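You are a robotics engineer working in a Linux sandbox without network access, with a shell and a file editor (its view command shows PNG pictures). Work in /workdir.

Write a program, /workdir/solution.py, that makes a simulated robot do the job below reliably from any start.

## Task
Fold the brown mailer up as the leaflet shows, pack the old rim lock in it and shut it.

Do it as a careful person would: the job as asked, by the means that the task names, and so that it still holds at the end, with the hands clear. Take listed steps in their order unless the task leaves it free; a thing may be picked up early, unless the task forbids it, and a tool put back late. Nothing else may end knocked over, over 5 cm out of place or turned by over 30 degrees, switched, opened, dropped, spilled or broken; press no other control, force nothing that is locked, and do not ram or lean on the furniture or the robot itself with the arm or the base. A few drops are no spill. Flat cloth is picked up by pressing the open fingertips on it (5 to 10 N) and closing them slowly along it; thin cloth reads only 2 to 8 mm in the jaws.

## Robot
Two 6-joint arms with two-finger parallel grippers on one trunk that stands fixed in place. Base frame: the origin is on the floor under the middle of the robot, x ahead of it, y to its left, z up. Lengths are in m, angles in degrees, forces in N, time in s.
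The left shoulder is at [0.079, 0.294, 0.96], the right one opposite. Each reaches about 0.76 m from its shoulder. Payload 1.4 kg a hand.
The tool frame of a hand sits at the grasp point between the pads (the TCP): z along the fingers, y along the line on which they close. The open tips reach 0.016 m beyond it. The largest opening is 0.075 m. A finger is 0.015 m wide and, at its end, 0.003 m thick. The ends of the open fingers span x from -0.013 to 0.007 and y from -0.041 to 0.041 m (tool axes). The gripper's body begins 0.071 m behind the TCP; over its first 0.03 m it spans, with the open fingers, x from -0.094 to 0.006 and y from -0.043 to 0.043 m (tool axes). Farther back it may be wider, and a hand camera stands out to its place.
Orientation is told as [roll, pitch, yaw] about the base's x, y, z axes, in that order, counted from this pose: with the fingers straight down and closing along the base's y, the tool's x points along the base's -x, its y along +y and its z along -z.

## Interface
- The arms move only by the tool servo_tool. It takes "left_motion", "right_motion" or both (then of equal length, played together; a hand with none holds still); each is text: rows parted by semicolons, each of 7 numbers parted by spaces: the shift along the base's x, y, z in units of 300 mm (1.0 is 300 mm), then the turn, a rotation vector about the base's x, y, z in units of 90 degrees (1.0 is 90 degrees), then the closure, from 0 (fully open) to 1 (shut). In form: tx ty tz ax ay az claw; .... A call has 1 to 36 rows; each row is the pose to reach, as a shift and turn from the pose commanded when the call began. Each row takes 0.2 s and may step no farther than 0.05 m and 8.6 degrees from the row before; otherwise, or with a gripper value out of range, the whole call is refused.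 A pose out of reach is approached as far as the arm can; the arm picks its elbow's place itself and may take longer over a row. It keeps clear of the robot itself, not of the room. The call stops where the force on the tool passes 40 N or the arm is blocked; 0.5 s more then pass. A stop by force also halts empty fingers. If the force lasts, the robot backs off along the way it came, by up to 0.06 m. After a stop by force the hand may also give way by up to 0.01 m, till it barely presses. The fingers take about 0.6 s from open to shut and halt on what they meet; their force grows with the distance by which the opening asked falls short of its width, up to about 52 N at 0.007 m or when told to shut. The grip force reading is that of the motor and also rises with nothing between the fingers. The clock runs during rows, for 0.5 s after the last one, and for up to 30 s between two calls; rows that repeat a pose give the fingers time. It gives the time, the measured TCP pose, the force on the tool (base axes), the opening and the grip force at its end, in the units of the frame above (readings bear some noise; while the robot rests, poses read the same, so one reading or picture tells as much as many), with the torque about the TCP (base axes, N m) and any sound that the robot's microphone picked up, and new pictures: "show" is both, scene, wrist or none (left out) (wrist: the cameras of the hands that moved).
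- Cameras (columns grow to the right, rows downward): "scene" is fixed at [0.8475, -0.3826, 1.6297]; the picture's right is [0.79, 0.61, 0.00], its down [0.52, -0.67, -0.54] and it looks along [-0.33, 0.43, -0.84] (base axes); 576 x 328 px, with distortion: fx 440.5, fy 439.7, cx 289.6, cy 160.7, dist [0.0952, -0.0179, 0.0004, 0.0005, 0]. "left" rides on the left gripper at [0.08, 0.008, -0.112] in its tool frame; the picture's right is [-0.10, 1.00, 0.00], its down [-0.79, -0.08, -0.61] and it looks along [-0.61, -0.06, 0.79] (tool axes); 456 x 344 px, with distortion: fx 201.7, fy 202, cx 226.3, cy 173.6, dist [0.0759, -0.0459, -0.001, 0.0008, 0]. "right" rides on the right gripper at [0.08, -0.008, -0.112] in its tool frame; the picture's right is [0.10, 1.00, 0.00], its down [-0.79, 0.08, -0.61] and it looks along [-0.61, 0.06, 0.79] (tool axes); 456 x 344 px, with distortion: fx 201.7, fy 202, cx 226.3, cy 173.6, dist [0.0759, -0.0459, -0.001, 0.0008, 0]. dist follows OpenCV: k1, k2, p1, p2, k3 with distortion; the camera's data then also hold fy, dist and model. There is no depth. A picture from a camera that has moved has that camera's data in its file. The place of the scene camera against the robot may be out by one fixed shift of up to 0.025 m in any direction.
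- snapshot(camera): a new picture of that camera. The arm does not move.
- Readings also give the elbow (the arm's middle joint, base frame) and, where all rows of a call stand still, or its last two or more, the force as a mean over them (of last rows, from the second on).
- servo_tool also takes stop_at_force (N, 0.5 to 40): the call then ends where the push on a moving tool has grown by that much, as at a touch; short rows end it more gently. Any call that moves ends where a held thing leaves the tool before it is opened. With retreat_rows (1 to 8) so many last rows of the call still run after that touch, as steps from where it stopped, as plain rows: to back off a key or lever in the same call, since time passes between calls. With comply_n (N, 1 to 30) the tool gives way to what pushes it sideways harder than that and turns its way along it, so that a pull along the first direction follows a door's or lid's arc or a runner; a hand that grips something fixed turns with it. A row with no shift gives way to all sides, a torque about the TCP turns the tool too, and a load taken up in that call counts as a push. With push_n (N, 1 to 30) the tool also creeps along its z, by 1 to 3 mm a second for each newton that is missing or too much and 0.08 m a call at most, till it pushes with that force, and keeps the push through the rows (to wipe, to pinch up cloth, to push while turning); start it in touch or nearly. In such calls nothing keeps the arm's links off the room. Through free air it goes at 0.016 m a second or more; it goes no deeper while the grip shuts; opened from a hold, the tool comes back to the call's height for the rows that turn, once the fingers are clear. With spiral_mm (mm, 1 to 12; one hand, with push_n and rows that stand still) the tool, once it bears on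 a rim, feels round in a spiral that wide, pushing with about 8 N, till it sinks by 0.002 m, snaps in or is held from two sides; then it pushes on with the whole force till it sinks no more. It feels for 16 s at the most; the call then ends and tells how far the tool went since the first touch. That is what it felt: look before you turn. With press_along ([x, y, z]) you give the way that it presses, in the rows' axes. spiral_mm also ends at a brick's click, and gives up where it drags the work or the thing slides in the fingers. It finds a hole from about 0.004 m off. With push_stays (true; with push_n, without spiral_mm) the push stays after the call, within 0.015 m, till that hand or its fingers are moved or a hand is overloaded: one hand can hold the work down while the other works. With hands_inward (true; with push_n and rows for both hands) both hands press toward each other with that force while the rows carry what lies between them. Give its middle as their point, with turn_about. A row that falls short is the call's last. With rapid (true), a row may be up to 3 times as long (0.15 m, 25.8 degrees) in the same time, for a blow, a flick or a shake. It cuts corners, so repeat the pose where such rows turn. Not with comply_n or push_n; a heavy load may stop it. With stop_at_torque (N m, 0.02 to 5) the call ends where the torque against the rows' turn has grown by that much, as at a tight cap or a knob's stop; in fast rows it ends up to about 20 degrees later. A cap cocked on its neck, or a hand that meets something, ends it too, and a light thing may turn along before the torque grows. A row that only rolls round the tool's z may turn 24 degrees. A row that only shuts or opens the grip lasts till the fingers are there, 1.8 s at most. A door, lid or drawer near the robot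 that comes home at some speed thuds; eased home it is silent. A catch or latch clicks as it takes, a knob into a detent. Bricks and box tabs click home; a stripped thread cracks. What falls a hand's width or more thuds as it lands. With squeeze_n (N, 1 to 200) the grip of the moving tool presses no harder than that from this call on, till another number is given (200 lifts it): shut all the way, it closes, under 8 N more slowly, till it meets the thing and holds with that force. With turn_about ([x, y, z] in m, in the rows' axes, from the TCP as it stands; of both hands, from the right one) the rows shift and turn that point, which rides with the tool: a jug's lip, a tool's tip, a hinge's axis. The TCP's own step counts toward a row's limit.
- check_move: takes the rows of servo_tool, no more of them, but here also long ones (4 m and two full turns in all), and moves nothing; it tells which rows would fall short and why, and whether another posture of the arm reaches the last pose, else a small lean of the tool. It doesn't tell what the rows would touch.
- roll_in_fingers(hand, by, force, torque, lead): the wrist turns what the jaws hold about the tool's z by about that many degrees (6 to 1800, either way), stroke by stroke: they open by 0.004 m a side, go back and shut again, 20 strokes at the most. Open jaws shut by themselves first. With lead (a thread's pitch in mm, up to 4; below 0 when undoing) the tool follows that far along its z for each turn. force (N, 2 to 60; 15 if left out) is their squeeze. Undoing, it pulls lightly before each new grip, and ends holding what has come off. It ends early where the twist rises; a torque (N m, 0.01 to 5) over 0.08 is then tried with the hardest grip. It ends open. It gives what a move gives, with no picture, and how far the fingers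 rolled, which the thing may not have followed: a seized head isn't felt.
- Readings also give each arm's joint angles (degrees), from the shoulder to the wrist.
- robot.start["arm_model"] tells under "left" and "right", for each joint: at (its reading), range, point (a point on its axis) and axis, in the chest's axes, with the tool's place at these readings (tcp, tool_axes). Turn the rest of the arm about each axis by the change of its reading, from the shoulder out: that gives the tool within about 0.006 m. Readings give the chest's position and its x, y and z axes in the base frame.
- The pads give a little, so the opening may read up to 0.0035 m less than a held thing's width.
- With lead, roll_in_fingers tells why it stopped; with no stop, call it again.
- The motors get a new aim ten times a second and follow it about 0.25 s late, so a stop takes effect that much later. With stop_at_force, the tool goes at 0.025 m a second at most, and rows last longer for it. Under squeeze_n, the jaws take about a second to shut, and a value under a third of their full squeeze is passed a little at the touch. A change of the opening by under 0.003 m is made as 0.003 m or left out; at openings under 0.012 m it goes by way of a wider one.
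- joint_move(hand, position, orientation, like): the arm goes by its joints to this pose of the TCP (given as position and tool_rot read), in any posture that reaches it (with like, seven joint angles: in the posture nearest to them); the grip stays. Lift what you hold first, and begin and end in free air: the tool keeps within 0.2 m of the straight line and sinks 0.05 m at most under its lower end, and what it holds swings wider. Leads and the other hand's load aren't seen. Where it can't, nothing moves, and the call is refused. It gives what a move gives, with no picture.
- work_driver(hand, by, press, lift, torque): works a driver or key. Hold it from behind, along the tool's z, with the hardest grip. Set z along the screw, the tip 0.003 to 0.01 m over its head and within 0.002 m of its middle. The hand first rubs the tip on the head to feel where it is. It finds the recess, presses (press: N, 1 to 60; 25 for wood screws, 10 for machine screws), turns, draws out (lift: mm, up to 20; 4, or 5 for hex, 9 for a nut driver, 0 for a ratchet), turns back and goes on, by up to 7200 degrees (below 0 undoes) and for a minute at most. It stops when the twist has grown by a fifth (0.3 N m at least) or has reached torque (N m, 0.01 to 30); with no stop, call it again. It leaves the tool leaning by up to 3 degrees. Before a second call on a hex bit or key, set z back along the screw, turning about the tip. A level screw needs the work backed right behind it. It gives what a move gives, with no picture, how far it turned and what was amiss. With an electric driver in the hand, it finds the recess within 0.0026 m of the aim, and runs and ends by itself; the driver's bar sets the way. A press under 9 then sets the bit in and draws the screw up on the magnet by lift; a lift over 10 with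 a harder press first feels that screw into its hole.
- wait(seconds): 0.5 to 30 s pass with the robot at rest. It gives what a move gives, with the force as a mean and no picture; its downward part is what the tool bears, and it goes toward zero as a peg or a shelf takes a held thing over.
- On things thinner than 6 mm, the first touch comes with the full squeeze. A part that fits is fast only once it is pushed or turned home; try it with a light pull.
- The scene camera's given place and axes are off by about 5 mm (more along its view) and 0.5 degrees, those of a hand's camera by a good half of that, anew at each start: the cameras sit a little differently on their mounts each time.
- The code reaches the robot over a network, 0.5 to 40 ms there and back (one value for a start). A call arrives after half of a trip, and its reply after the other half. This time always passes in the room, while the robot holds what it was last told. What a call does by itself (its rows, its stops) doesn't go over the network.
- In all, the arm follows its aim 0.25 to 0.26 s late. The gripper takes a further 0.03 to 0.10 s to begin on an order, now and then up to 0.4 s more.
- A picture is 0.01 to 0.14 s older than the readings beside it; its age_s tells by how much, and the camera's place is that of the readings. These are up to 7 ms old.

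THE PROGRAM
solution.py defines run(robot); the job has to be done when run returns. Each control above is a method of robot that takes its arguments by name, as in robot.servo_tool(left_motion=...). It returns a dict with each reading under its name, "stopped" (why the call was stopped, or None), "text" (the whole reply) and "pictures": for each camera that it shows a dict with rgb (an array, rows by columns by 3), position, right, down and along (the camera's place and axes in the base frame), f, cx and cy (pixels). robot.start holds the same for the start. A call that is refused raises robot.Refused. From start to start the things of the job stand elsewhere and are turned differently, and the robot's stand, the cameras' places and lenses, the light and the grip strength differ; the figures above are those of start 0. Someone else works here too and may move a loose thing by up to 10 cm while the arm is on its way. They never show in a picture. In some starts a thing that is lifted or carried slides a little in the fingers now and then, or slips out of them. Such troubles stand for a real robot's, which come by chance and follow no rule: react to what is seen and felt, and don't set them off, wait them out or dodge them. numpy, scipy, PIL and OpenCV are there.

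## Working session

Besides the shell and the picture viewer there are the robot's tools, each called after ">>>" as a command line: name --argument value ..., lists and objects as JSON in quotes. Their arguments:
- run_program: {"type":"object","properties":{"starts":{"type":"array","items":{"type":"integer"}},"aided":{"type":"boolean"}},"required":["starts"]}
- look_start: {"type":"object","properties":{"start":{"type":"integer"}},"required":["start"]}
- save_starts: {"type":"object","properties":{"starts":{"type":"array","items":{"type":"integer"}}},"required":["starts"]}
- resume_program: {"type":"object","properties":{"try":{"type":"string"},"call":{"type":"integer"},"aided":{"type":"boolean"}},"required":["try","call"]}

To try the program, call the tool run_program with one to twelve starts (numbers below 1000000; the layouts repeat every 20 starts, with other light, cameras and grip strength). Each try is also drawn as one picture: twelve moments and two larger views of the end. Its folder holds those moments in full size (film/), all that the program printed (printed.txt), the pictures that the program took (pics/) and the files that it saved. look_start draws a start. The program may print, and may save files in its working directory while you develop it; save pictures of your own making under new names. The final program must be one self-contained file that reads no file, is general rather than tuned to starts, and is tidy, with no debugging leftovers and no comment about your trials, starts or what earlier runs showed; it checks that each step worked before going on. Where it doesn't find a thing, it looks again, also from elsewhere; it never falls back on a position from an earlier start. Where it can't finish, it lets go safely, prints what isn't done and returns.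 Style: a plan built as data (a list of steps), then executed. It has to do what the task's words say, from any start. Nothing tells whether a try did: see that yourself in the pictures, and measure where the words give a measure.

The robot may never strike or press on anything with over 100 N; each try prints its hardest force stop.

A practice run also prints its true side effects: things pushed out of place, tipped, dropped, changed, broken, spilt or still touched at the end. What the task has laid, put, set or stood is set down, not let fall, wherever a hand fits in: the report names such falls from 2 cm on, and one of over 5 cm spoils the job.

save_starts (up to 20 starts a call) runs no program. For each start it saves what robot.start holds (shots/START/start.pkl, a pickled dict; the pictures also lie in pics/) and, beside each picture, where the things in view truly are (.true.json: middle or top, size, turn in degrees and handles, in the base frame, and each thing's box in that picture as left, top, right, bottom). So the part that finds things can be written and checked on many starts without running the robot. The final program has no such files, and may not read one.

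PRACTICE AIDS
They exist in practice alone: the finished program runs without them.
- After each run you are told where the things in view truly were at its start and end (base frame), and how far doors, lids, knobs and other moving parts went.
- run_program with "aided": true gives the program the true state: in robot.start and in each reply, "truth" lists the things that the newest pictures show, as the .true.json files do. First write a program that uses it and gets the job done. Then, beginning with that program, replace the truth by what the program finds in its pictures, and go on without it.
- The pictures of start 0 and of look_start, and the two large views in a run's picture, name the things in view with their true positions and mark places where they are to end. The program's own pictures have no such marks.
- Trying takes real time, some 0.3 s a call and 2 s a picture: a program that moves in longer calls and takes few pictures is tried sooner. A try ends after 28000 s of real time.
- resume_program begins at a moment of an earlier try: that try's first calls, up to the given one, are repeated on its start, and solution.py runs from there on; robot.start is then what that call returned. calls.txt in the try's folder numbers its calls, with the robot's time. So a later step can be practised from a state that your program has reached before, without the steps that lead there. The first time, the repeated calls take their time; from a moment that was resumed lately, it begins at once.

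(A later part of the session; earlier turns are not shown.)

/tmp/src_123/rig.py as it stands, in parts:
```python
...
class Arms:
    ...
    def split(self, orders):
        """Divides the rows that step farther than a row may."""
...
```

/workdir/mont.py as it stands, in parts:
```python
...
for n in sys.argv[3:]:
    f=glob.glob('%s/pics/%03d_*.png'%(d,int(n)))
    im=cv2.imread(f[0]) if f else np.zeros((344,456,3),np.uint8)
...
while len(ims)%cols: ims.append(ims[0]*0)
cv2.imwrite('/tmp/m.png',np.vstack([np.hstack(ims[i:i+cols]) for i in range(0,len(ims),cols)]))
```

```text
truly, parts that move: brown mailer right front ear turns from 90 (shut) to 0 (open) degrees: -0 at the start, -0 to 157.5 on the way, 89.4 at the end; brown mailer front wall turns from 90 (shut) to 0 (open) degrees: 0 at the start, 0 to 109.5 on the way, 89.2 at the end; brown mailer back wall turns from 90 (shut) to 0 (open) degrees: -0 at the start, -0 to 160.6 on the way, 91.3 at the end; brown mailer left outer wall turns from 90 (shut) to 0 (open) degrees: -0 at the start, -4 to 90.1 on the way, 89.4 at the end; brown mailer left back ear turns from 90 (shut) to 0 (open) degrees: 0 at the start, -78.3 to 145 on the way, 89.4 at the end; brown mailer right outer wall turns from 90 (shut) to 0 (open) degrees: -0 at the start, -0.1 to 90 on the way, 89.4 at the end; brown mailer left front ear turns from 90 (shut) to 0 (open) degrees: -0 at the start, -0 to 156.3 on the way, 89.4 at the end; brown mailer left wall top turns from 90 (shut) to 0 (open) degrees: -0 at the start, -1.1 to 97.7 on the way, 89.2 at the end
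The lock is packed and the mailer is shut.

start 523: the program ran to its end; ended at 915 s after 616 calls; force stops 0; side effects: none; picture: runs/123_start523/film.png
truly, at the start (base frame, m): brown mailer middle [0.392, -0.008, 0.741], turned -16.0 degrees; old rim lock middle [0.588, -0.172, 0.75], turned 35.0 degrees; brown mailer inside top [0.393, -0.004, 0.743], turned -16.0 degrees; brown mailer left back ear middle [0.31, 0.09, 0.741], turned to 0.0 degrees (shut 90.0, open 0.0); brown mailer left lid wing middle [0.341, 0.159, 0.741], turned to 0.0 degrees (shut 90.0, open 0.0); brown mailer left outer wall middle [0.284, 0.023, 0.741], turned to -0.0 degrees (shut 90.0, open 0.0); brown mailer left wall top middle [0.258, 0.03, 0.741], turned to -0.0 degrees (shut 90.0, open 0.0); brown mailer left inner wall middle [0.232, 0.037, 0.741], turned to 0.0 degrees (shut 90.0, open 0.0); brown mailer back wall middle [0.412, 0.063, 0.741], turned to -0.0 degrees (shut 90.0, open 0.0); brown mailer lid middle [0.432, 0.132, 0.741], turned to -0.0 degrees (shut 90.0, open 0.0); brown mailer tuck flap middle [0.45, 0.198, 0.741], turned to -0.0 degrees (shut 90.0, open 0.0); brown mailer left front ear middle [0.271, -0.048, 0.741], turned to -0.0 degrees (shut 90.0, open 0.0); brown mailer right lid wing middle [0.522, 0.108, 0.741], turned to 0.0 degrees (shut 90.0, open 0.0); brown mailer front wall middle [0.373, -0.078, 0.741], turned to 0.0 degrees (shut 90.0, open 0.0); brown mailer right back ear middle [0.514, 0.033, 0.741], turned to 0.0 degrees (shut 90.0, open 0.0); brown mailer right outer wall middle [0.501, -0.038, 0.741], turned to -0.0 degrees (shut 90.0, open 0.0)
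truly, at the end (base frame, m): brown mailer middle [0.364, 0.059, 0.741], turned -112.0 degrees; brown mailer inside top [0.368, 0.058, 0.743], turned -112.0 degrees; brown mailer left wall top middle [0.396, 0.138, 0.789], turned to 92.7 degrees (shut 90.0, open 0.0); brown mailer lid middle [0.365, 0.059, 0.787], turned to 91.5 degrees (shut 90.0, open 0.0); brown mailer left lid wing middle [0.393, 0.13, 0.77], turned to 91.3 degrees (shut 90.0, open 0.0); brown mailer left inner wall middle [0.395, 0.135, 0.766], turned to 86.5 degrees (shut 90.0, open 0.0); brown mailer left outer wall middle [0.397, 0.141, 0.766], turned to 89.4 degrees (shut 90.0, open 0.0); brown mailer front wall middle [0.318, 0.078, 0.765], turned to 89.2 degrees (shut 90.0, open 0.0); brown mailer tuck flap middle [0.321, 0.077, 0.764], turned to 87.9 degrees (shut 90.0, open 0.0); brown mailer back wall middle [0.41, 0.041, 0.766], turned to 91.3 degrees (shut 90.0, open 0.0); brown mailer right wall top middle [0.333, -0.02, 0.789], turned to 89.0 degrees (shut 90.0, open 0.0); brown mailer right inner wall middle [0.334, -0.016, 0.766], turned to 90.2 degrees (shut 90.0, open 0.0); brown mailer right outer wall middle [0.331, -0.023, 0.766], turned to 89.4 degrees (shut 90.0, open 0.0); mailer leaflet middle [0.633, 0.319, 0.873], turned -43.0 degrees
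truly, parts that move: brown mailer left back ear turns from 90 (shut) to 0 (open) degrees: 0 at the start, -76.9 to 136.9 on the way, 89.4 at the end; brown mailer left lid wing turns from 90 (shut) to 0 (open) degrees: 0 at the start, 0 to 155.2 on the way, 91.3 at the end; brown mailer left outer wall turns from 90 (shut) to 0 (open) degrees: -0 at the start, -1.4 to 90.1 on the way, 89.4 at the end; brown mailer left wall top turns from 90 (shut) to 0 (open) degrees: -0 at the start, -4 to 95.6 on the way, 92.7 at the end; brown mailer left inner wall turns from 90 (shut) to 0 (open) degrees: 0 at the start, -1.2 to 112 on the way, 86.5 at the end; brown mailer back wall turns from 90 (shut) to 0 (open) degrees: -0 at the start, -0 to 160.1 on the way, 91.3 at the end; brown mailer lid turns from 90 (shut) to 0 (open) degrees: -0 at the start, -42.6 to 91.5 on the way, 91.5 at the end; brown mailer tuck flap turns from 90 (shut) to 0 (open) degrees: -0 at the start, -0 to 118.4 on the way, 87.9 at the end
The lock is packed and the mailer is shut.

start 524: the program ran to its end; ended at 1531 s after 1036 calls; force stops 0; side effects: none; picture: runs/123_start524/film.png
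truly, at the start (base frame, m): brown mailer middle [0.292, 0.089, 0.741], turned -10.0 degrees; old rim lock middle [0.548, -0.125, 0.75], turned 168.0 degrees; brown mailer inside top [0.292, 0.093, 0.743], turned -10.0 degrees; brown mailer lid middle [0.316, 0.232, 0.741], turned to -0.0 degrees (shut 90.0, open 0.0); brown mailer back wall middle [0.304, 0.162, 0.741], turned to -0.0 degrees (shut 90.0, open 0.0); brown mailer tuck flap middle [0.328, 0.3, 0.741], turned to -0.0 degrees (shut 90.0, open 0.0); brown mailer right lid wing middle [0.409, 0.217, 0.741], turned to 0.0 degrees (shut 90.0, open 0.0); brown mailer left lid wing middle [0.224, 0.249, 0.741], turned to 0.0 degrees (shut 90.0, open 0.0); brown mailer right back ear middle [0.408, 0.142, 0.741], turned to 0.0 degrees (shut 90.0, open 0.0); brown mailer left back ear middle [0.199, 0.178, 0.741], turned to 0.0 degrees (shut 90.0, open 0.0); brown mailer right outer wall middle [0.402, 0.07, 0.741], turned to -0.0 degrees (shut 90.0, open 0.0); brown mailer left outer wall middle [0.181, 0.108, 0.741], turned to -0.0 degrees (shut 90.0, open 0.0); brown mailer right wall top middle [0.429, 0.065, 0.741], turned to 0.0 degrees (shut 90.0, open 0.0); brown mailer left wall top middle [0.154, 0.113, 0.741], turned to -0.0 degrees (shut 90.0, open 0.0); brown mailer right inner wall middle [0.455, 0.061, 0.741], turned to 0.0 degrees (shut 90.0, open 0.0); brown mailer front wall middle [0.279, 0.017, 0.741], turned to 0.0 degrees (shut 90.0, open 0.0)
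truly, at the end (base frame, m): brown mailer middle [0.386, 0.102, 0.741], turned -137.0 degrees; brown mailer tuck flap middle [0.355, 0.135, 0.784], turned to 95.6 degrees (shut 90.0, open 0.0); brown mailer lid middle [0.388, 0.1, 0.797], turned to 81.6 degrees (shut 90.0, open 0.0); brown mailer right wall top middle [0.324, 0.044, 0.789], turned to 93.7 degrees (shut 90.0, open 0.0); brown mailer front wall middle [0.353, 0.139, 0.765], turned to 89.3 degrees (shut 90.0, open 0.0); brown mailer right lid wing middle [0.329, 0.05, 0.78], turned to 88.2 degrees (shut 90.0, open 0.0); brown mailer right front ear middle [0.304, 0.066, 0.764], turned to 89.4 degrees (shut 90.0, open 0.0); brown mailer right inner wall middle [0.326, 0.047, 0.766], turned to 85.4 degrees (shut 90.0, open 0.0); brown mailer right outer wall middle [0.321, 0.042, 0.766], turned to 89.4 degrees (shut 90.0, open 0.0); brown mailer left wall top middle [0.449, 0.16, 0.789], turned to 90.9 degrees (shut 90.0, open 0.0); brown mailer back wall middle [0.42, 0.065, 0.766], turned to 89.2 degrees (shut 90.0, open 0.0); brown mailer left outer wall middle [0.451, 0.162, 0.766], turned to 89.4 degrees (shut 90.0, open 0.0); mailer leaflet middle [0.592, 0.34, 0.873], turned -51.0 degrees
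truly, parts that move: brown mailer lid turns from 90 (shut) to 0 (open) degrees: -0 at the start, -42 to 83.8 on the way, 81.6 at the end; brown mailer back wall turns from 90 (shut) to 0 (open) degrees: -0 at the start, -0 to 160.3 on the way, 89.2 at the end; brown mailer tuck flap turns from 90 (shut) to 0 (open) degrees: -0 at the start, -0 to 118.7 on the way, 95.6 at the end; brown mailer right lid wing turns from 90 (shut) to 0 (open) degrees: 0 at the start, -5.4 to 144.1 on the way, 88.2 at the end; brown mailer left lid wing turns from 90 (shut) to 0 (open) degrees: 0 at the start, -1.3 to 160.3 on the way, 95.1 at the end; brown mailer right back ear turns from 90 (shut) to 0 (open) degrees: 0 at the start, -77.3 to 160.9 on the way, 89.4 at the end; brown mailer left back ear turns from 90 (shut) to 0 (open) degrees: 0 at the start, -77.3 to 154.9 on the way, 89.4 at the end; brown mailer right outer wall turns from 90 (shut) to 0 (open) degrees: -0 at the start, -0 to 90.5 on the way, 89.4 at the end
roll the left side wall over: the side wall is not between the fingers
roll the left side wall over: the side wall is not between the fingers
pack the lock: the fingers missed the lock
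Not done: press the lid home

start 525: the program ran to its end; ended at 986 s after 633 calls; force stops 0; side effects: none; picture: runs/123_start525/film.png
truly, at the start (base frame, m): brown mailer middle [0.281, 0.072, 0.741], turned -9.0 degrees; old rim lock middle [0.527, -0.156, 0.75], turned -155.0 degrees; brown mailer inside top [0.281, 0.076, 0.743], turned -9.0 degrees; brown mailer back wall middle [0.292, 0.145, 0.741], turned to -0.0 degrees (shut 90.0, open 0.0); brown mailer lid middle [0.303, 0.216, 0.741], turned to -0.0 degrees (shut 90.0, open 0.0); brown mailer right back ear middle [0.397, 0.127, 0.741], turned to 0.0 degrees (shut 90.0, open 0.0); brown mailer right lid wing middle [0.396, 0.203, 0.741], turned to 0.0 degrees (shut 90.0, open 0.0); brown mailer left back ear middle [0.187, 0.159, 0.741], turned to 0.0 degrees (shut 90.0, open 0.0); brown mailer right outer wall middle [0.392, 0.055, 0.741], turned to -0.0 degrees (shut 90.0, open 0.0); brown mailer left lid wing middle [0.21, 0.231, 0.741], turned to 0.0 degrees (shut 90.0, open 0.0); brown mailer left outer wall middle [0.17, 0.089, 0.741], turned to -0.0 degrees (shut 90.0, open 0.0); brown mailer tuck flap middle [0.313, 0.283, 0.741], turned to -0.0 degrees (shut 90.0, open 0.0); brown mailer front wall middle [0.27, 0.0, 0.741], turned to 0.0 degrees (shut 90.0, open 0.0); brown mailer right wall top middle [0.419, 0.051, 0.741], turned to 0.0 degrees (shut 90.0, open 0.0); brown mailer left wall top middle [0.143, 0.093, 0.741], turned to -0.0 degrees (shut 90.0, open 0.0); brown mailer right inner wall middle [0.445, 0.047, 0.741], turned to 0.0 degrees (shut 90.0, open 0.0)
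truly, at the end (base frame, m): brown mailer middle [0.387, 0.045, 0.741], turned -132.0 degrees; brown mailer inside top [0.39, 0.042, 0.743], turned -132.0 degrees; brown mailer lid middle [0.387, 0.044, 0.787], turned to 91.5 degrees (shut 90.0, open 0.0); brown mailer right wall top middle [0.33, -0.019, 0.79], turned to 88.8 degrees (shut 90.0, open 0.0); brown mailer front wall middle [0.35, 0.078, 0.765], turned to 89.2 degrees (shut 90.0, open 0.0); brown mailer tuck flap middle [0.352, 0.076, 0.764], turned to 87.9 degrees (shut 90.0, open 0.0); brown mailer right lid wing middle [0.336, -0.013, 0.77], turned to 88.6 degrees (shut 90.0, open 0.0); brown mailer left wall top middle [0.444, 0.108, 0.789], turned to 90.9 degrees (shut 90.0, open 0.0); brown mailer right outer wall middle [0.328, -0.021, 0.766], turned to 89.4 degrees (shut 90.0, open 0.0); brown mailer back wall middle [0.423, 0.012, 0.766], turned to 91.3 degrees (shut 90.0, open 0.0); brown mailer left inner wall middle [0.441, 0.105, 0.766], turned to 88.2 degrees (shut 90.0, open 0.0); brown mailer left outer wall middle [0.446, 0.111, 0.766], turned to 89.4 degrees (shut 90.0, open 0.0); mailer leaflet middle [0.611, 0.327, 0.873], turned -45.0 degrees
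truly, parts that move: brown mailer back wall turns from 90 (shut) to 0 (open) degrees: -0 at the start, -0 to 160.4 on the way, 91.3 at the end; brown mailer lid turns from 90 (shut) to 0 (open) degrees: -0 at the start, -42.6 to 91.5 on the way, 91.5 at the end; brown mailer right back ear turns from 90 (shut) to 0 (open) degrees: 0 at the start, -77.8 to 150.7 on the way, 89.4 at the end; brown mailer right lid wing turns from 90 (shut) to 0 (open) degrees: 0 at the start, -0.9 to 144.1 on the way, 88.6 at the end; brown mailer left back ear turns from 90 (shut) to 0 (open) degrees: 0 at the start, -77.8 to 158.6 on the way, 89.4 at the end; brown mailer right outer wall turns from 90 (shut) to 0 (open) degrees: -0 at the start, -0 to 90.1 on the way, 89.4 at the end; brown mailer left lid wing turns from 90 (shut) to 0 (open) degrees: 0 at the start, -0.1 to 148.4 on the way, 88.6 at the end; brown mailer left outer wall turns from 90 (shut) to 0 (open) degrees: -0 at the start, -0.2 to 90.1 on the way, 89.4 at the end
The lock is packed and the mailer is shut.

start 526: the program ran to its end; ended at 978 s after 667 calls; force stops 0; side effects: none; picture: runs/123_start526/film.png
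truly, at the start (base frame, m): brown mailer middle [0.44, 0.062, 0.741], turned -20.0 degrees; old rim lock middle [0.625, -0.109, 0.75], turned -138.0 degrees; brown mailer inside top [0.441, 0.065, 0.743], turned -20.0 degrees; brown mailer left inner wall middle [0.283, 0.118, 0.741], turned to 0.0 degrees (shut 90.0, open 0.0); brown mailer left wall top middle [0.308, 0.109, 0.741], turned to -0.0 degrees (shut 90.0, open 0.0); brown mailer left outer wall middle [0.334, 0.1, 0.741], turned to -0.0 degrees (shut 90.0, open 0.0); brown mailer left back ear middle [0.365, 0.165, 0.741], turned to 0.0 degrees (shut 90.0, open 0.0); brown mailer left front ear middle [0.315, 0.03, 0.741], turned to -0.0 degrees (shut 90.0, open 0.0); brown mailer left lid wing middle [0.401, 0.231, 0.741], turned to 0.0 degrees (shut 90.0, open 0.0); brown mailer back wall middle [0.465, 0.131, 0.741], turned to -0.0 degrees (shut 90.0, open 0.0); brown mailer lid middle [0.489, 0.198, 0.741], turned to -0.0 degrees (shut 90.0, open 0.0); brown mailer front wall middle [0.415, -0.007, 0.741], turned to 0.0 degrees (shut 90.0, open 0.0); brown mailer tuck flap middle [0.513, 0.262, 0.741], turned to -0.0 degrees (shut 90.0, open 0.0); brown mailer right front ear middle [0.515, -0.042, 0.741], turned to -0.0 degrees (shut 90.0, open 0.0); brown mailer right back ear middle [0.564, 0.093, 0.741], turned to 0.0 degrees (shut 90.0, open 0.0); brown mailer right outer wall middle [0.546, 0.023, 0.741], turned to -0.0 degrees (shut 90.0, open 0.0)
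truly, at the end (base frame, m): brown mailer middle [0.35, 0.126, 0.741], turned -120.0 degrees; brown mailer inside top [0.353, 0.124, 0.743], turned -120.0 degrees; brown mailer right wall top middle [0.307, 0.052, 0.789], turned to 92.9 degrees (shut 90.0, open 0.0); brown mailer lid middle [0.35, 0.125, 0.787], turned to 91.5 degrees (shut 90.0, open 0.0); brown mailer right lid wing middle [0.311, 0.059, 0.77], turned to 88.6 degrees (shut 90.0, open 0.0); brown mailer right inner wall middle [0.308, 0.055, 0.766], turned to 86.3 degrees (shut 90.0, open 0.0); brown mailer front wall middle [0.307, 0.151, 0.765], turned to 89.2 degrees (shut 90.0, open 0.0); brown mailer right outer wall middle [0.305, 0.049, 0.766], turned to 89.4 degrees (shut 90.0, open 0.0); brown mailer tuck flap middle [0.309, 0.149, 0.764], turned to 88.0 degrees (shut 90.0, open 0.0); brown mailer left wall top middle [0.393, 0.199, 0.789], turned to 89.1 degrees (shut 90.0, open 0.0); brown mailer back wall middle [0.392, 0.101, 0.766], turned to 91.3 degrees (shut 90.0, open 0.0); brown mailer left inner wall middle [0.391, 0.196, 0.766], turned to 90.1 degrees (shut 90.0, open 0.0); brown mailer left outer wall middle [0.394, 0.202, 0.766], turned to 89.4 degrees (shut 90.0, open 0.0)
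truly, parts that move: brown mailer left inner wall turns from 90 (shut) to 0 (open) degrees: 0 at the start, 0 to 111.6 on the way, 90.1 at the end; brown mailer left wall top turns from 90 (shut) to 0 (open) degrees: -0 at the start, -0 to 98.2 on the way, 89.1 at the end; brown mailer left outer wall turns from 90 (shut) to 0 (open) degrees: -0 at the start, -0 to 90 on the way, 89.4 at the end; brown mailer left back ear turns from 90 (shut) to 0 (open) degrees: 0 at the start, -77.8 to 159.1 on the way, 89.4 at the end; brown mailer left front ear turns from 90 (shut) to 0 (open) degrees: -0 at the start, -0 to 158.5 on the way, 89.4 at the end; brown mailer left lid wing turns from 90 (shut) to 0 (open) degrees: 0 at the start, 0 to 156.8 on the way, 92.8 at the end; brown mailer back wall turns from 90 (shut) to 0 (open) degrees: -0 at the start, -0 to 160.5 on the way, 91.3 at the end; brown mailer lid turns from 90 (shut) to 0 (open) degrees: -0 at the start, -43.7 to 91.5 on the way, 91.5 at the end
break the back crease: stopped in row 1 (right hand): the arm was blocked (hand on something outside); the commanded pose is now the measured one
The lock is packed and the mailer is shut.

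start 527: the program ran to its end; ended at 1190 s after 763 calls; force stops 0; side effects: none; picture: runs/123_start527/film.png
truly, at the start (base frame, m): brown mailer middle [0.365, 0.064, 0.741], turned -69.0 degrees; old rim lock middle [0.539, -0.122, 0.75], turned -48.0 degrees; brown mailer inside top [0.369, 0.066, 0.743], turned -69.0 degrees; brown mailer left outer wall middle [0.324, 0.169, 0.741], turned to -0.0 degrees (shut 90.0, open 0.0); brown mailer left front ear middle [0.259, 0.137, 0.741], turned to -0.0 degrees (shut 90.0, open 0.0); brown mailer left wall top middle [0.314, 0.194, 0.741], turned to -0.0 degrees (shut 90.0, open 0.0); brown mailer left inner wall middle [0.305, 0.219, 0.741], turned to 0.0 degrees (shut 90.0, open 0.0); brown mailer left back ear middle [0.394, 0.189, 0.741], turned to 0.0 degrees (shut 90.0, open 0.0); brown mailer front wall middle [0.297, 0.038, 0.741], turned to 0.0 degrees (shut 90.0, open 0.0); brown mailer back wall middle [0.434, 0.091, 0.741], turned to -0.0 degrees (shut 90.0, open 0.0); brown mailer left lid wing middle [0.467, 0.205, 0.741], turned to 0.0 degrees (shut 90.0, open 0.0); brown mailer lid middle [0.501, 0.117, 0.741], turned to -0.0 degrees (shut 90.0, open 0.0); brown mailer right front ear middle [0.336, -0.061, 0.741], turned to -0.0 degrees (shut 90.0, open 0.0); brown mailer right outer wall middle [0.406, -0.041, 0.741], turned to -0.0 degrees (shut 90.0, open 0.0); brown mailer right back ear middle [0.471, -0.009, 0.741], turned to 0.0 degrees (shut 90.0, open 0.0); mailer leaflet middle [0.474, 0.394, 0.873], turned -31.0 degrees
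truly, at the end (base frame, m): brown mailer inside top [0.343, 0.019, 0.743], turned -118.0 degrees; brown mailer right wall top middle [0.3, -0.055, 0.789], turned to 92.7 degrees (shut 90.0, open 0.0); brown mailer right outer wall middle [0.298, -0.058, 0.766], turned to 89.4 degrees (shut 90.0, open 0.0); brown mailer right lid wing middle [0.304, -0.048, 0.77], turned to 88.6 degrees (shut 90.0, open 0.0); brown mailer right inner wall middle [0.301, -0.051, 0.766], turned to 86.5 degrees (shut 90.0, open 0.0); brown mailer lid middle [0.34, 0.02, 0.787], turned to 91.4 degrees (shut 90.0, open 0.0); brown mailer front wall middle [0.295, 0.044, 0.765], turned to 89.1 degrees (shut 90.0, open 0.0); brown mailer tuck flap middle [0.298, 0.042, 0.764], turned to 88.0 degrees (shut 90.0, open 0.0); brown mailer left wall top middle [0.379, 0.096, 0.789], turned to 94.0 degrees (shut 90.0, open 0.0); brown mailer back wall middle [0.383, -0.002, 0.766], turned to 91.4 degrees (shut 90.0, open 0.0); brown mailer left inner wall middle [0.378, 0.093, 0.766], turned to 85.2 degrees (shut 90.0, open 0.0); brown mailer left outer wall middle [0.381, 0.099, 0.766], turned to 89.4 degrees (shut 90.0, open 0.0)
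truly, parts that move: brown mailer left outer wall turns from 90 (shut) to 0 (open) degrees: -0 at the start, -0.6 to 90.1 on the way, 89.4 at the end; brown mailer left front ear turns from 90 (shut) to 0 (open) degrees: -0 at the start, -0 to 151.2 on the way, 89.4 at the end; brown mailer left wall top turns from 90 (shut) to 0 (open) degrees: -0 at the start, -1.1 to 97.6 on the way, 94 at the end; brown mailer left inner wall turns from 90 (shut) to 0 (open) degrees: 0 at the start, -1.1 to 111.2 on the way, 85.2 at the end; brown mailer left back ear turns from 90 (shut) to 0 (open) degrees: 0 at the start, -78.4 to 159.9 on the way, 89.4 at the end; brown mailer front wall turns from 90 (shut) to 0 (open) degrees: 0 at the start, 0 to 114.4 on the way, 89.1 at the end; brown mailer back wall turns from 90 (shut) to 0 (open) degrees: -0 at the start, -0 to 160.6 on the way, 91.4 at the end; brown mailer left lid wing turns from 90 (shut) to 0 (open) degrees: 0 at the start, -1.2 to 159.9 on the way, 94.9 at the end
The lock is packed and the mailer is shut.

start 529: the program ran to its end; ended at 1011 s after 689 calls; force stops 0; side effects: none; picture: runs/123_start529/film.png
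truly, at the start (base frame, m): brown mailer middle [0.371, 0.319, 0.741], turned 46.0 degrees; old rim lock middle [0.599, 0.306, 0.75], turned 164.0 degrees; brown mailer inside top [0.368, 0.322, 0.743], turned 46.0 degrees; brown mailer back wall middle [0.318, 0.37, 0.741], turned to -0.0 degrees (shut 90.0, open 0.0); brown mailer lid middle [0.267, 0.421, 0.741], turned to -0.0 degrees (shut 90.0, open 0.0); brown mailer right back ear middle [0.393, 0.445, 0.741], turned to 0.0 degrees (shut 90.0, open 0.0); brown mailer left back ear middle [0.245, 0.294, 0.741], turned to 0.0 degrees (shut 90.0, open 0.0); brown mailer right outer wall middle [0.449, 0.399, 0.741], turned to -0.0 degrees (shut 90.0, open 0.0); brown mailer front wall middle [0.423, 0.268, 0.741], turned to 0.0 degrees (shut 90.0, open 0.0); brown mailer left outer wall middle [0.292, 0.239, 0.741], turned to -0.0 degrees (shut 90.0, open 0.0); brown mailer right lid wing middle [0.332, 0.489, 0.741], turned to 0.0 degrees (shut 90.0, open 0.0); brown mailer left lid wing middle [0.2, 0.354, 0.741], turned to 0.0 degrees (shut 90.0, open 0.0); brown mailer left inner wall middle [0.254, 0.2, 0.741], turned to 0.0 degrees (shut 90.0, open 0.0); brown mailer right wall top middle [0.468, 0.419, 0.741], turned to 0.0 degrees (shut 90.0, open 0.0); brown mailer left wall top middle [0.273, 0.219, 0.741], turned to -0.0 degrees (shut 90.0, open 0.0); brown mailer left front ear middle [0.348, 0.193, 0.741], turned to -0.0 degrees (shut 90.0, open 0.0)
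truly, at the end (base frame, m): brown mailer middle [0.352, 0.299, 0.741], turned 168.0 degrees; brown mailer inside top [0.352, 0.295, 0.743], turned 168.0 degrees; brown mailer right wall top middle [0.269, 0.316, 0.79], turned to 81.1 degrees (shut 90.0, open 0.0); brown mailer lid middle [0.352, 0.298, 0.787], turned to 91.5 degrees (shut 90.0, open 0.0); brown mailer right lid wing middle [0.276, 0.314, 0.77], turned to 88.7 degrees (shut 90.0, open 0.0); brown mailer right inner wall middle [0.273, 0.315, 0.767], turned to 97.9 degrees (shut 90.0, open 0.0); brown mailer right outer wall middle [0.266, 0.317, 0.766], turned to 89.5 degrees (shut 90.0, open 0.0); brown mailer front wall middle [0.362, 0.348, 0.765], turned to 89.2 degrees (shut 90.0, open 0.0); brown mailer tuck flap middle [0.362, 0.345, 0.764], turned to 87.9 degrees (shut 90.0, open 0.0); brown mailer back wall middle [0.342, 0.251, 0.766], turned to 91.3 degrees (shut 90.0, open 0.0); brown mailer left wall top middle [0.436, 0.282, 0.789], turned to 91.6 degrees (shut 90.0, open 0.0); brown mailer left lid wing middle [0.428, 0.283, 0.77], turned to 88.6 degrees (shut 90.0, open 0.0); brown mailer left inner wall middle [0.432, 0.282, 0.766], turned to 87.6 degrees (shut 90.0, open 0.0); brown mailer left outer wall middle [0.439, 0.281, 0.766], turned to 89.4 degrees (shut 90.0, open 0.0); mailer leaflet middle [0.241, 0.647, 0.873], turned -1.0 degrees
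truly, parts that move: brown mailer back wall turns from 90 (shut) to 0 (open) degrees: -0 at the start, -0 to 160.4 on the way, 91.3 at the end; brown mailer lid turns from 90 (shut) to 0 (open) degrees: -0 at the start, -43.1 to 91.5 on the way, 91.5 at the end; brown mailer right back ear turns from 90 (shut) to 0 (open) degrees: 0 at the start, -77.8 to 158 on the way, 89.4 at the end; brown mailer left back ear turns from 90 (shut) to 0 (open) degrees: 0 at the start, -77.8 to 153.4 on the way, 89.4 at the end; brown mailer right outer wall turns from 90 (shut) to 0 (open) degrees: -0 at the start, -0.5 to 90 on the way, 89.5 at the end; brown mailer front wall turns from 90 (shut) to 0 (open) degrees: 0 at the start, 0 to 112.5 on the way, 89.2 at the end; brown mailer left outer wall turns from 90 (shut) to 0 (open) degrees: -0 at the start, -0 to 90.1 on the way, 89.4 at the end; brown mailer right lid wing turns from 90 (shut) to 0 (open) degrees: 0 at the start, -0.1 to 150.8 on the way, 88.7 at the end
The lock is packed and the mailer is shut.

start 532: the program ran to its end; ended at 1199 s after 783 calls; force stops 0; side effects: none; picture: runs/123_start532/film.png
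truly, at the start (base frame, m): brown mailer middle [0.264, 0.129, 0.741], turned -11.0 degrees; old rim lock middle [0.513, -0.032, 0.75], turned -102.0 degrees; brown mailer inside top [0.264, 0.133, 0.743], turned -11.0 degrees; brown mailer lid middle [0.29, 0.272, 0.741], turned to -0.0 degrees (shut 90.0, open 0.0); brown mailer back wall middle [0.277, 0.202, 0.741], turned to -0.0 degrees (shut 90.0, open 0.0); brown mailer right lid wing middle [0.383, 0.256, 0.741], turned to 0.0 degrees (shut 90.0, open 0.0); brown mailer right back ear middle [0.381, 0.181, 0.741], turned to 0.0 degrees (shut 90.0, open 0.0); brown mailer tuck flap middle [0.303, 0.339, 0.741], turned to -0.0 degrees (shut 90.0, open 0.0); brown mailer left lid wing middle [0.198, 0.291, 0.741], turned to 0.0 degrees (shut 90.0, open 0.0); mailer leaflet middle [0.506, 0.391, 0.873], turned -33.0 degrees; brown mailer left back ear middle [0.173, 0.22, 0.741], turned to 0.0 degrees (shut 90.0, open 0.0); brown mailer right outer wall middle [0.374, 0.109, 0.741], turned to -0.0 degrees (shut 90.0, open 0.0); brown mailer right wall top middle [0.401, 0.104, 0.741], turned to 0.0 degrees (shut 90.0, open 0.0); brown mailer right inner wall middle [0.427, 0.099, 0.741], turned to 0.0 degrees (shut 90.0, open 0.0); brown mailer left outer wall middle [0.153, 0.15, 0.741], turned to -0.0 degrees (shut 90.0, open 0.0); brown mailer front wall middle [0.25, 0.057, 0.741], turned to 0.0 degrees (shut 90.0, open 0.0)
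truly, at the end (base frame, m): brown mailer middle [0.372, 0.042, 0.741], turned -127.0 degrees; brown mailer inside top [0.376, 0.04, 0.743], turned -127.0 degrees; brown mailer right wall top middle [0.321, -0.026, 0.789], turned to 92.9 degrees (shut 90.0, open 0.0); brown mailer right outer wall middle [0.319, -0.028, 0.766], turned to 89.4 degrees (shut 90.0, open 0.0); brown mailer right lid wing middle [0.326, -0.02, 0.77], turned to 88.6 degrees (shut 90.0, open 0.0); brown mailer right inner wall middle [0.323, -0.023, 0.766], turned to 86.2 degrees (shut 90.0, open 0.0); brown mailer lid middle [0.373, 0.042, 0.787], turned to 91.4 degrees (shut 90.0, open 0.0); brown mailer front wall middle [0.332, 0.072, 0.765], turned to 89.1 degrees (shut 90.0, open 0.0); brown mailer tuck flap middle [0.335, 0.07, 0.764], turned to 88.1 degrees (shut 90.0, open 0.0); brown mailer left wall top middle [0.423, 0.111, 0.79], turned to 88.7 degrees (shut 90.0, open 0.0); brown mailer back wall middle [0.411, 0.013, 0.766], turned to 91.5 degrees (shut 90.0, open 0.0); brown mailer left inner wall middle [0.421, 0.108, 0.766], turned to 90.5 degrees (shut 90.0, open 0.0); brown mailer left outer wall middle [0.425, 0.113, 0.766], turned to 89.4 degrees (shut 90.0, open 0.0)
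truly, parts that move: brown mailer lid turns from 90 (shut) to 0 (open) degrees: -0 at the start, -41.6 to 91.4 on the way, 91.4 at the end; brown mailer back wall turns from 90 (shut) to 0 (open) degrees: -0 at the start, -0 to 160.1 on the way, 91.5 at the end; brown mailer right lid wing turns from 90 (shut) to 0 (open) degrees: 0 at the start, -1.5 to 145.4 on the way, 88.6 at the end; brown mailer right back ear turns from 90 (shut) to 0 (open) degrees: 0 at the start, -76.7 to 144.7 on the way, 89.4 at the end; brown mailer tuck flap turns from 90 (shut) to 0 (open) degrees: -0 at the start, -0 to 119.8 on the way, 88.1 at the end; brown mailer left lid wing turns from 90 (shut) to 0 (open) degrees: 0 at the start, -0.7 to 150.2 on the way, 88.6 at the end; brown mailer left back ear turns from 90 (shut) to 0 (open) degrees: 0 at the start, -76.7 to 158.5 on the way, 89.4 at the end; brown mailer right outer wall turns from 90 (shut) to 0 (open) degrees: -0 at the start, -0 to 90.5 on the way, 89.4 at the end
break the back crease: the lock may be in the way
The lock is packed and the mailer is shut.
```

```bash
cd /workdir; ls runs/123_start524/pics | grep scene.png | tr '\n' ' ' | sed 's/_scene.png//g'
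```

```text
000 003 009 017 023 029 033 038 045 066 069 074 081 1006 1010 1018 1022 102 1030 1034 1042 1046 1054 1058 105 111 124 127 131 137 159 163 169 184 189 195 214 218 224 277 280 285 299 304 312 354 359 367 381 384 388 400 404 412 443 446 450 462 467 475 487 490 495 508 512 520 543 547 555 573 577 585 603 606 611 623 628 636 651 656 664 688 691 695 703 739 742 745 750 762 766 774 783 787 791 803 811 833 838 846 880 885 902 906 921 925 957 962 970 974 982 986 994 998 
```

View /workdir/runs/123_start524/film.png

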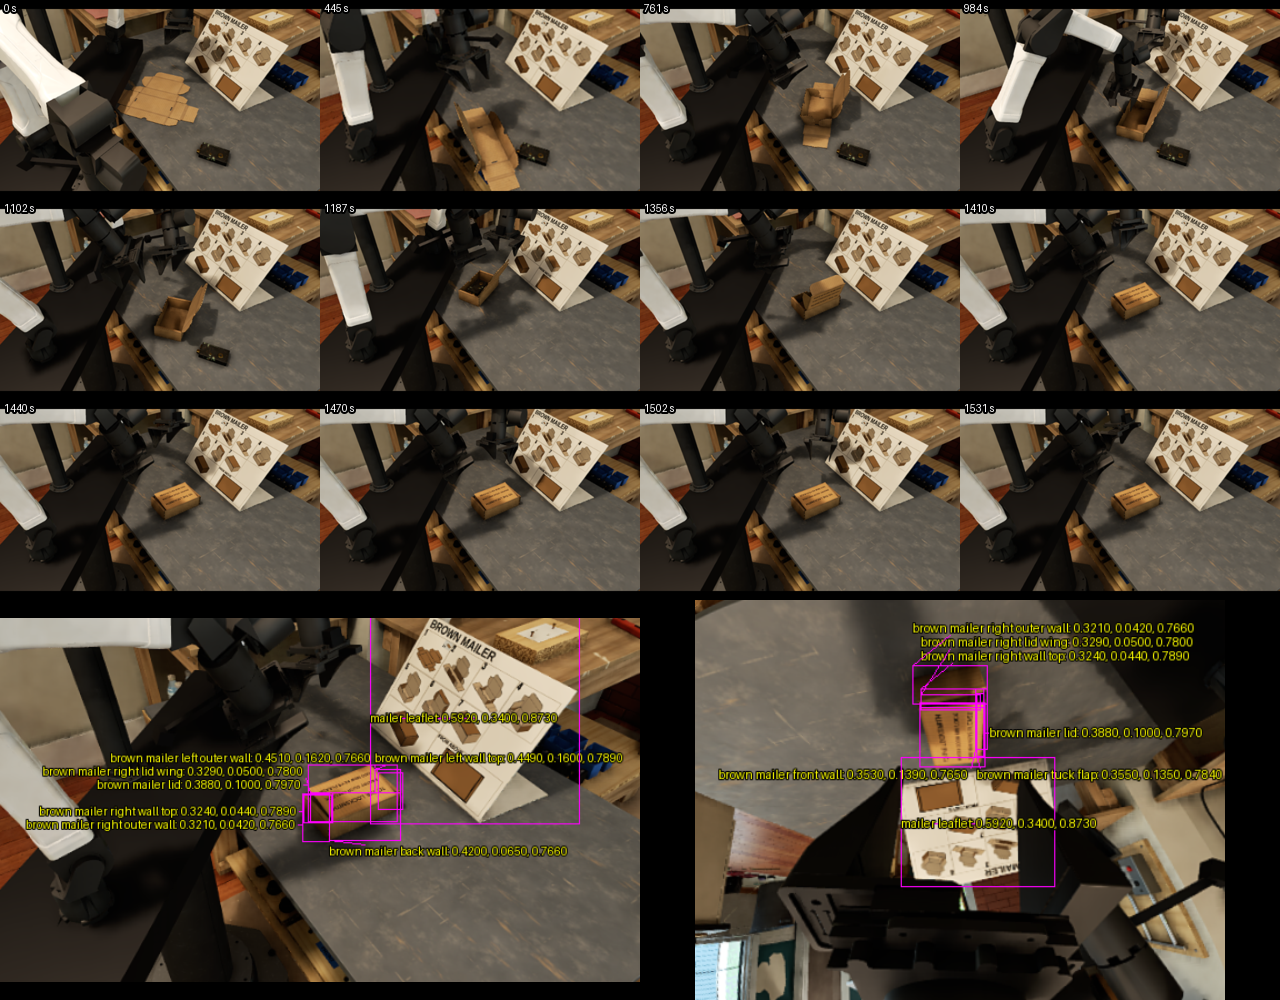

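```bash
cd /workdir && python - <<'EOF'
import cv2,glob,numpy as np
d='runs/123_start524/pics/'
ns=[764,765,772,773,781,782,785,786,883,884,923,924]
ims=[]
for n in ns:
    f=glob.glob(d+'%03d_*.png'%n)
    im=cv2.imread(f[0]); im=(255*(im/255.)**.6).astype(np.uint8)
    im=im[:,60:516] if im.shape[1]>456 else im
    im=cv2.copyMakeBorder(im,0,344-im.shape[0],0,0,0); cv2.putText(im,f[0][-13:-4],(5,20),0,.6,(0,255,255),2); ims.append(im)
cv2.imwrite('/tmp/m.png',np.vstack([np.hstack(ims[i:i+4]) for i in range(0,12,4)]))
EOF
grep -n "LOCK_SIZE =\|LOCK_SIZE,\|^FRONT\|^END\|FRONT, " src/card.py | head
```

```text
6:FRONT, BACK, END = -49.5, 49.5, 88.2
38:LOCK_SIZE, LOCK_WEIGHT, LEAFLET_SIZE = (0.105, 0.056, 0.02), 4.0, (0.43, 0.2, 0.27, 65)
```

View /tmp/m.png

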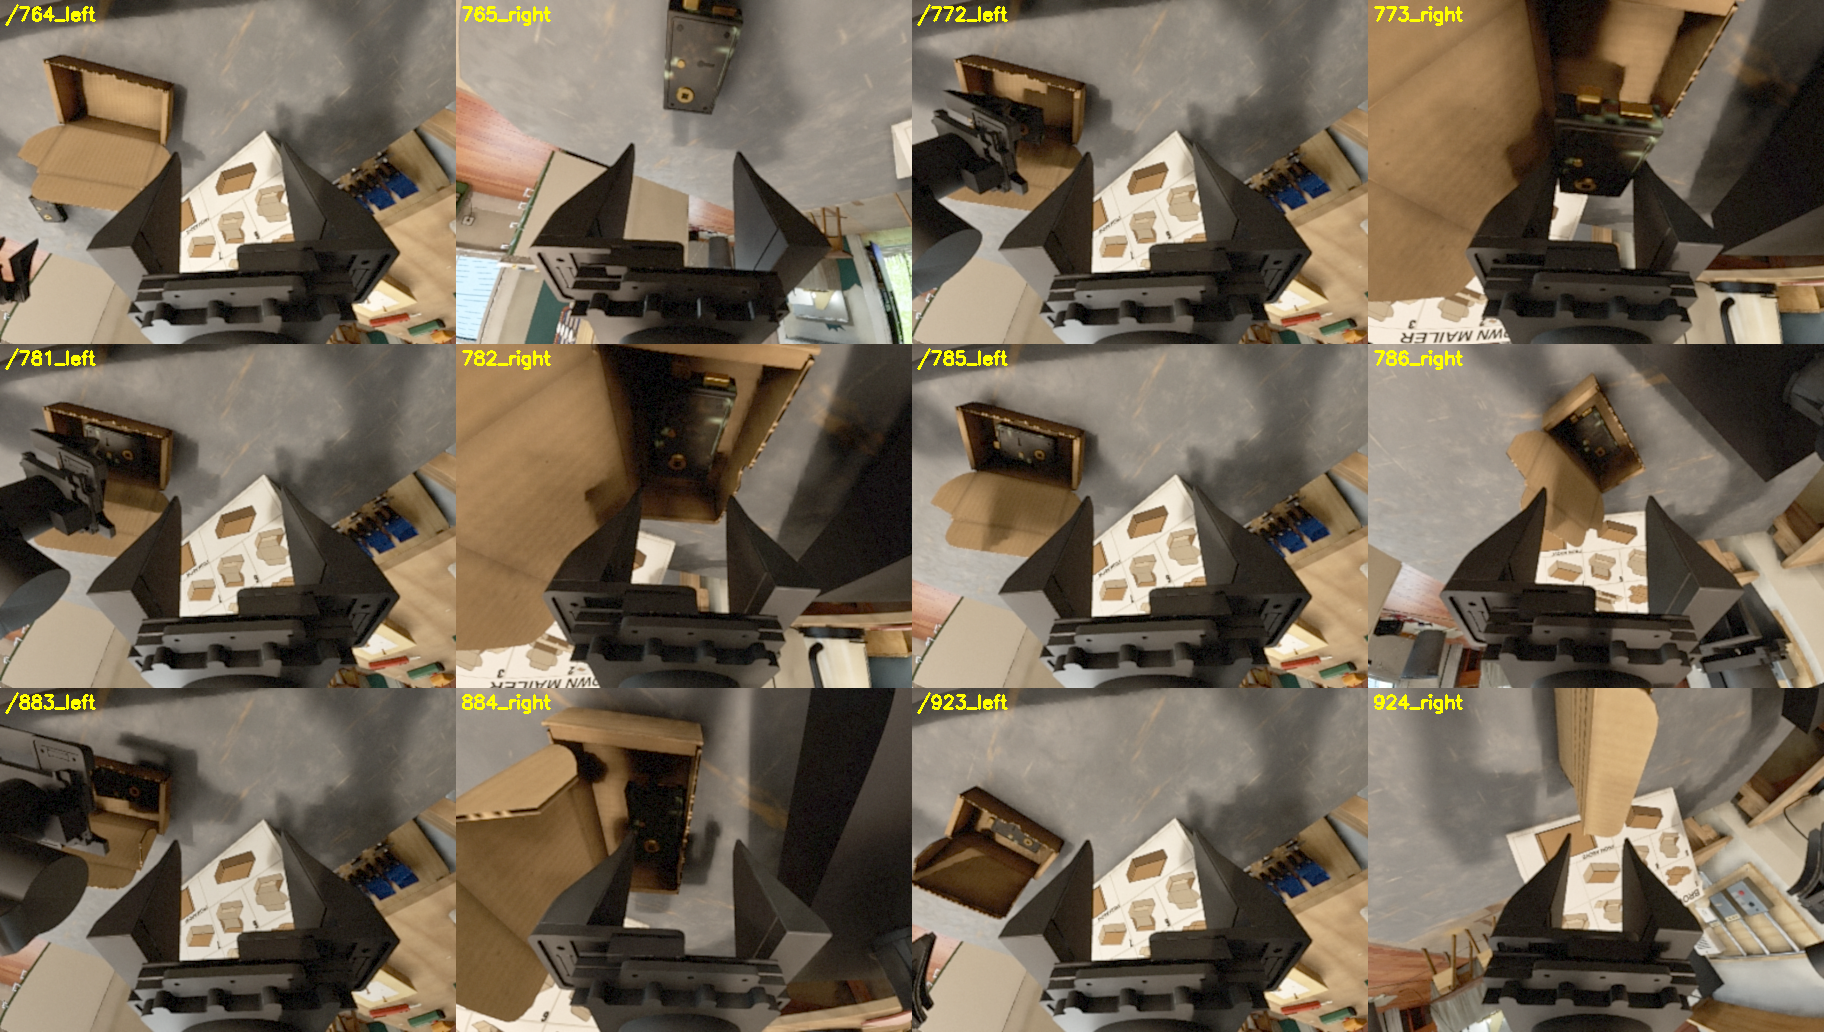

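```bash
cd /workdir && python - <<'EOF'
import cv2,glob,numpy as np
d='runs/123_start524/pics/'
ns=[789,790,791,801,802,803,809,810,811,831,832,833,844,845,878,879]
ims=[]
for n in ns:
    f=glob.glob(d+'%03d_*.png'%n)
    im=cv2.imread(f[0]); im=(255*(im/255.)**.55).astype(np.uint8)
    im=cv2.resize(im[70:242,220:448],None,fx=2,fy=2) if im.shape[1]>456 else im
    im=cv2.copyMakeBorder(im,0,344-im.shape[0],0,0,0); cv2.putText(im,f[0].split('/')[-1][:-4],(5,20),0,.6,(0,255,255),2); ims.append(im)
cv2.imwrite('/tmp/m.png',np.vstack([np.hstack(ims[i:i+4]) for i in range(0,16,4)]))
EOF
sed -n 208,296p src/moves.py
```

```text
def lid_pinch(places, force=6):
    """Ways to take the lid between the fingers from above, where it leans back, and to hold it upright."""
    options = []
    for u, flip, sway in itertools.product(places, FLIPS, (10, 30, -10)):
        way = Way((u, BACK, 126), blade(90, 0, flip, sway))
        wide = [swung(way.but(gap=OPEN).by(0, 0, up), AJAR) for up in (92, 3)]
        options.append(Option(wide + [way, way.but(push=(0, 0, -force))], abs(sway - 15) / 10, lid=0))
    return options


def swung(way, degrees):
    """A waypoint moved forward round the lid's crease, without turning the hand."""
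    return way.but(at=way.about(HINGE, (degrees, 0, 0)).at)


def wing(side):
    """Like the sweep of a back ear, higher up and nearer to the crease."""
    return [Option([way.by(-8, 0, 90) for way in ways], k / 4).mirror(side, -1)
            for k, ways in enumerate(back_sweeps(132, 26))]


def on_lid(lid, tuck, along, out):
    """The point `along` the tuck flap from its crease (below 0: along the lid) and `out` from its middle plane."""
    (c, s), (fc, fs) = cs(lid), cs(lid + tuck * (along > 0))
    return np.array([0, BACK - 95.5 * s - along * fs + out * fc, 49.5 + 95.5 * c + along * fc + out * fs])


def corner(sway):
    """How far a fingertip's corner reaches beyond its middle."""
    return 7.5 * abs(cs(sway)[1])


def kink_tuck():
    """The fingers take the tuck flap and turn it forward.

    Pressed down and leaning back, the lid keeps the tray from tipping."""
    options = []
    for flip, sway in itertools.product(FLIPS, (10, 25, -10, 40)):
        def at(lid, tuck, force=0):
            return Way(on_lid(lid, tuck, 18 + corner(sway), 0), blade(90, lid + tuck, flip, sway), (0, 0, -force))
        wide, last = at(0, 0).but(gap=OPEN), at(-16, 66).but(gap=36)
        ways = [wide.by(0, 0, 50), wide, at(0, 0), at(-14, 5, 3), at(-28, 22, 6), at(-37, 52, 7), at(-35, 86, 8),
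                at(-33, 114, 8).but(insist=1, stay=3), at(-27, 92, 5), at(-16, 66), last, last.by(*last.axes[:, 2] * -50)]
        options.append(Option(ways, abs(sway - 15) / 10))
    return options


def steadying():
    """Ways to keep the tray from sliding back: the shut fingers stand against its back wall, or press on a side wall."""
    stops = [Way((u, BACK + 3, 1), blade(270, lean, flip, sway))
             for u in (0, 35, -35) for lean in (20, 40) for flip in FLIPS for sway in (10, 35, -15)]
    tops = [Way((END - 2, -15, 51), hand(toward + camera, lean, toward)).mirror(side)
            for side in HALVES.values() for toward in (180, 135, 100) for camera in (0, 90, 180, 270) for lean in (25, 42)]
    return [Option([way.by(0, 14, 90), way.by(0, 14, 5), way.by(0, 0, 4), way.but(push=(0, 0, -12))], abs(way.at[0]) / 10)
            for way in stops] + [pin(way, 9, 4) for way in tops]


def shut_lid(start=0, fold=118, places=(0,)):
    """One finger brings the lid forward from its `start` angle while the other folds the tuck flap.

    Astride both, they lead the flap in behind the front wall."""
    options = []
    for u, flip, sway in itertools.product(places, FLIPS, (10, 25, -10, 40)):
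        def astride(lid, tuck, lean, inward=0.0, onward=0.0):
            lid, lean = np.add((lid, lean), start * (1 - lid / 70))
            point, (c, s), (fc, fs) = on_lid(lid, tuck, 33, 1.5), cs(lean), cs(tuck)
            push = inward * unit(HINGE - point) + onward * (1 - start / 50) * unit(on_lid(lid + 1, tuck, 33, 1.5) - point)
            gap = (1.5 + 33 * fs - 1.5 * fc) / cs(lid - lean)[0]
            return Way(point - corner(sway) * np.array([0, s, -c]), blade(90, lean, flip, sway), push, gap, -flip,
                       insist=4 * (tuck > 110 - start))

        def behind(lid, lean, gap, force, depth=28):
            c, s = cs(lid)
            return Way(on_lid(lid, 0, -depth, 1.5), blade(90, lean, flip, sway), (0, -force * c, -force * s), gap, flip)
        over, last = astride(6, 61, -30, 0, 1.3).but(gap=39), behind(90, 0, 55, 0)
        first, second = (over.by(*spin(0, start) @ (0, back, 0)) for back in (68, 30))
        ways = [lifted(first, 50), first.slack().but(insist=1), second, over]
        ways += [astride(*line).but(gap=39)
                 for line in ((7, 78, -27, 2, 1.5), (8, 92, -24, 3, 1.6), (10, 106, -20, 3.6, 1.7))]
        ways += [astride(lid, fold, lid - 30, inward, onward) for lid, inward, onward
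                 in ((14, 3.4, 1.9), (26, 2.4, 2.6), (38, 1.5, 3.4), (50, 0.9, 3.9), (60, 0.5, 3.9), (70, 0.3, 3.1))]
        ways += [behind(72, 5, 48, 3), behind(82, 0, 55, 4), behind(90, 0, 55, 6), last.by(0, 0, 25), last.by(0, 0, 80)]
        options.append(Option([way.by(u, 0, 0) for way in ways], abs(sway - 15) / 10 + abs(u) / 10))
        options[-1].keys += options[-1].ways[-6:-2]
    return options
```

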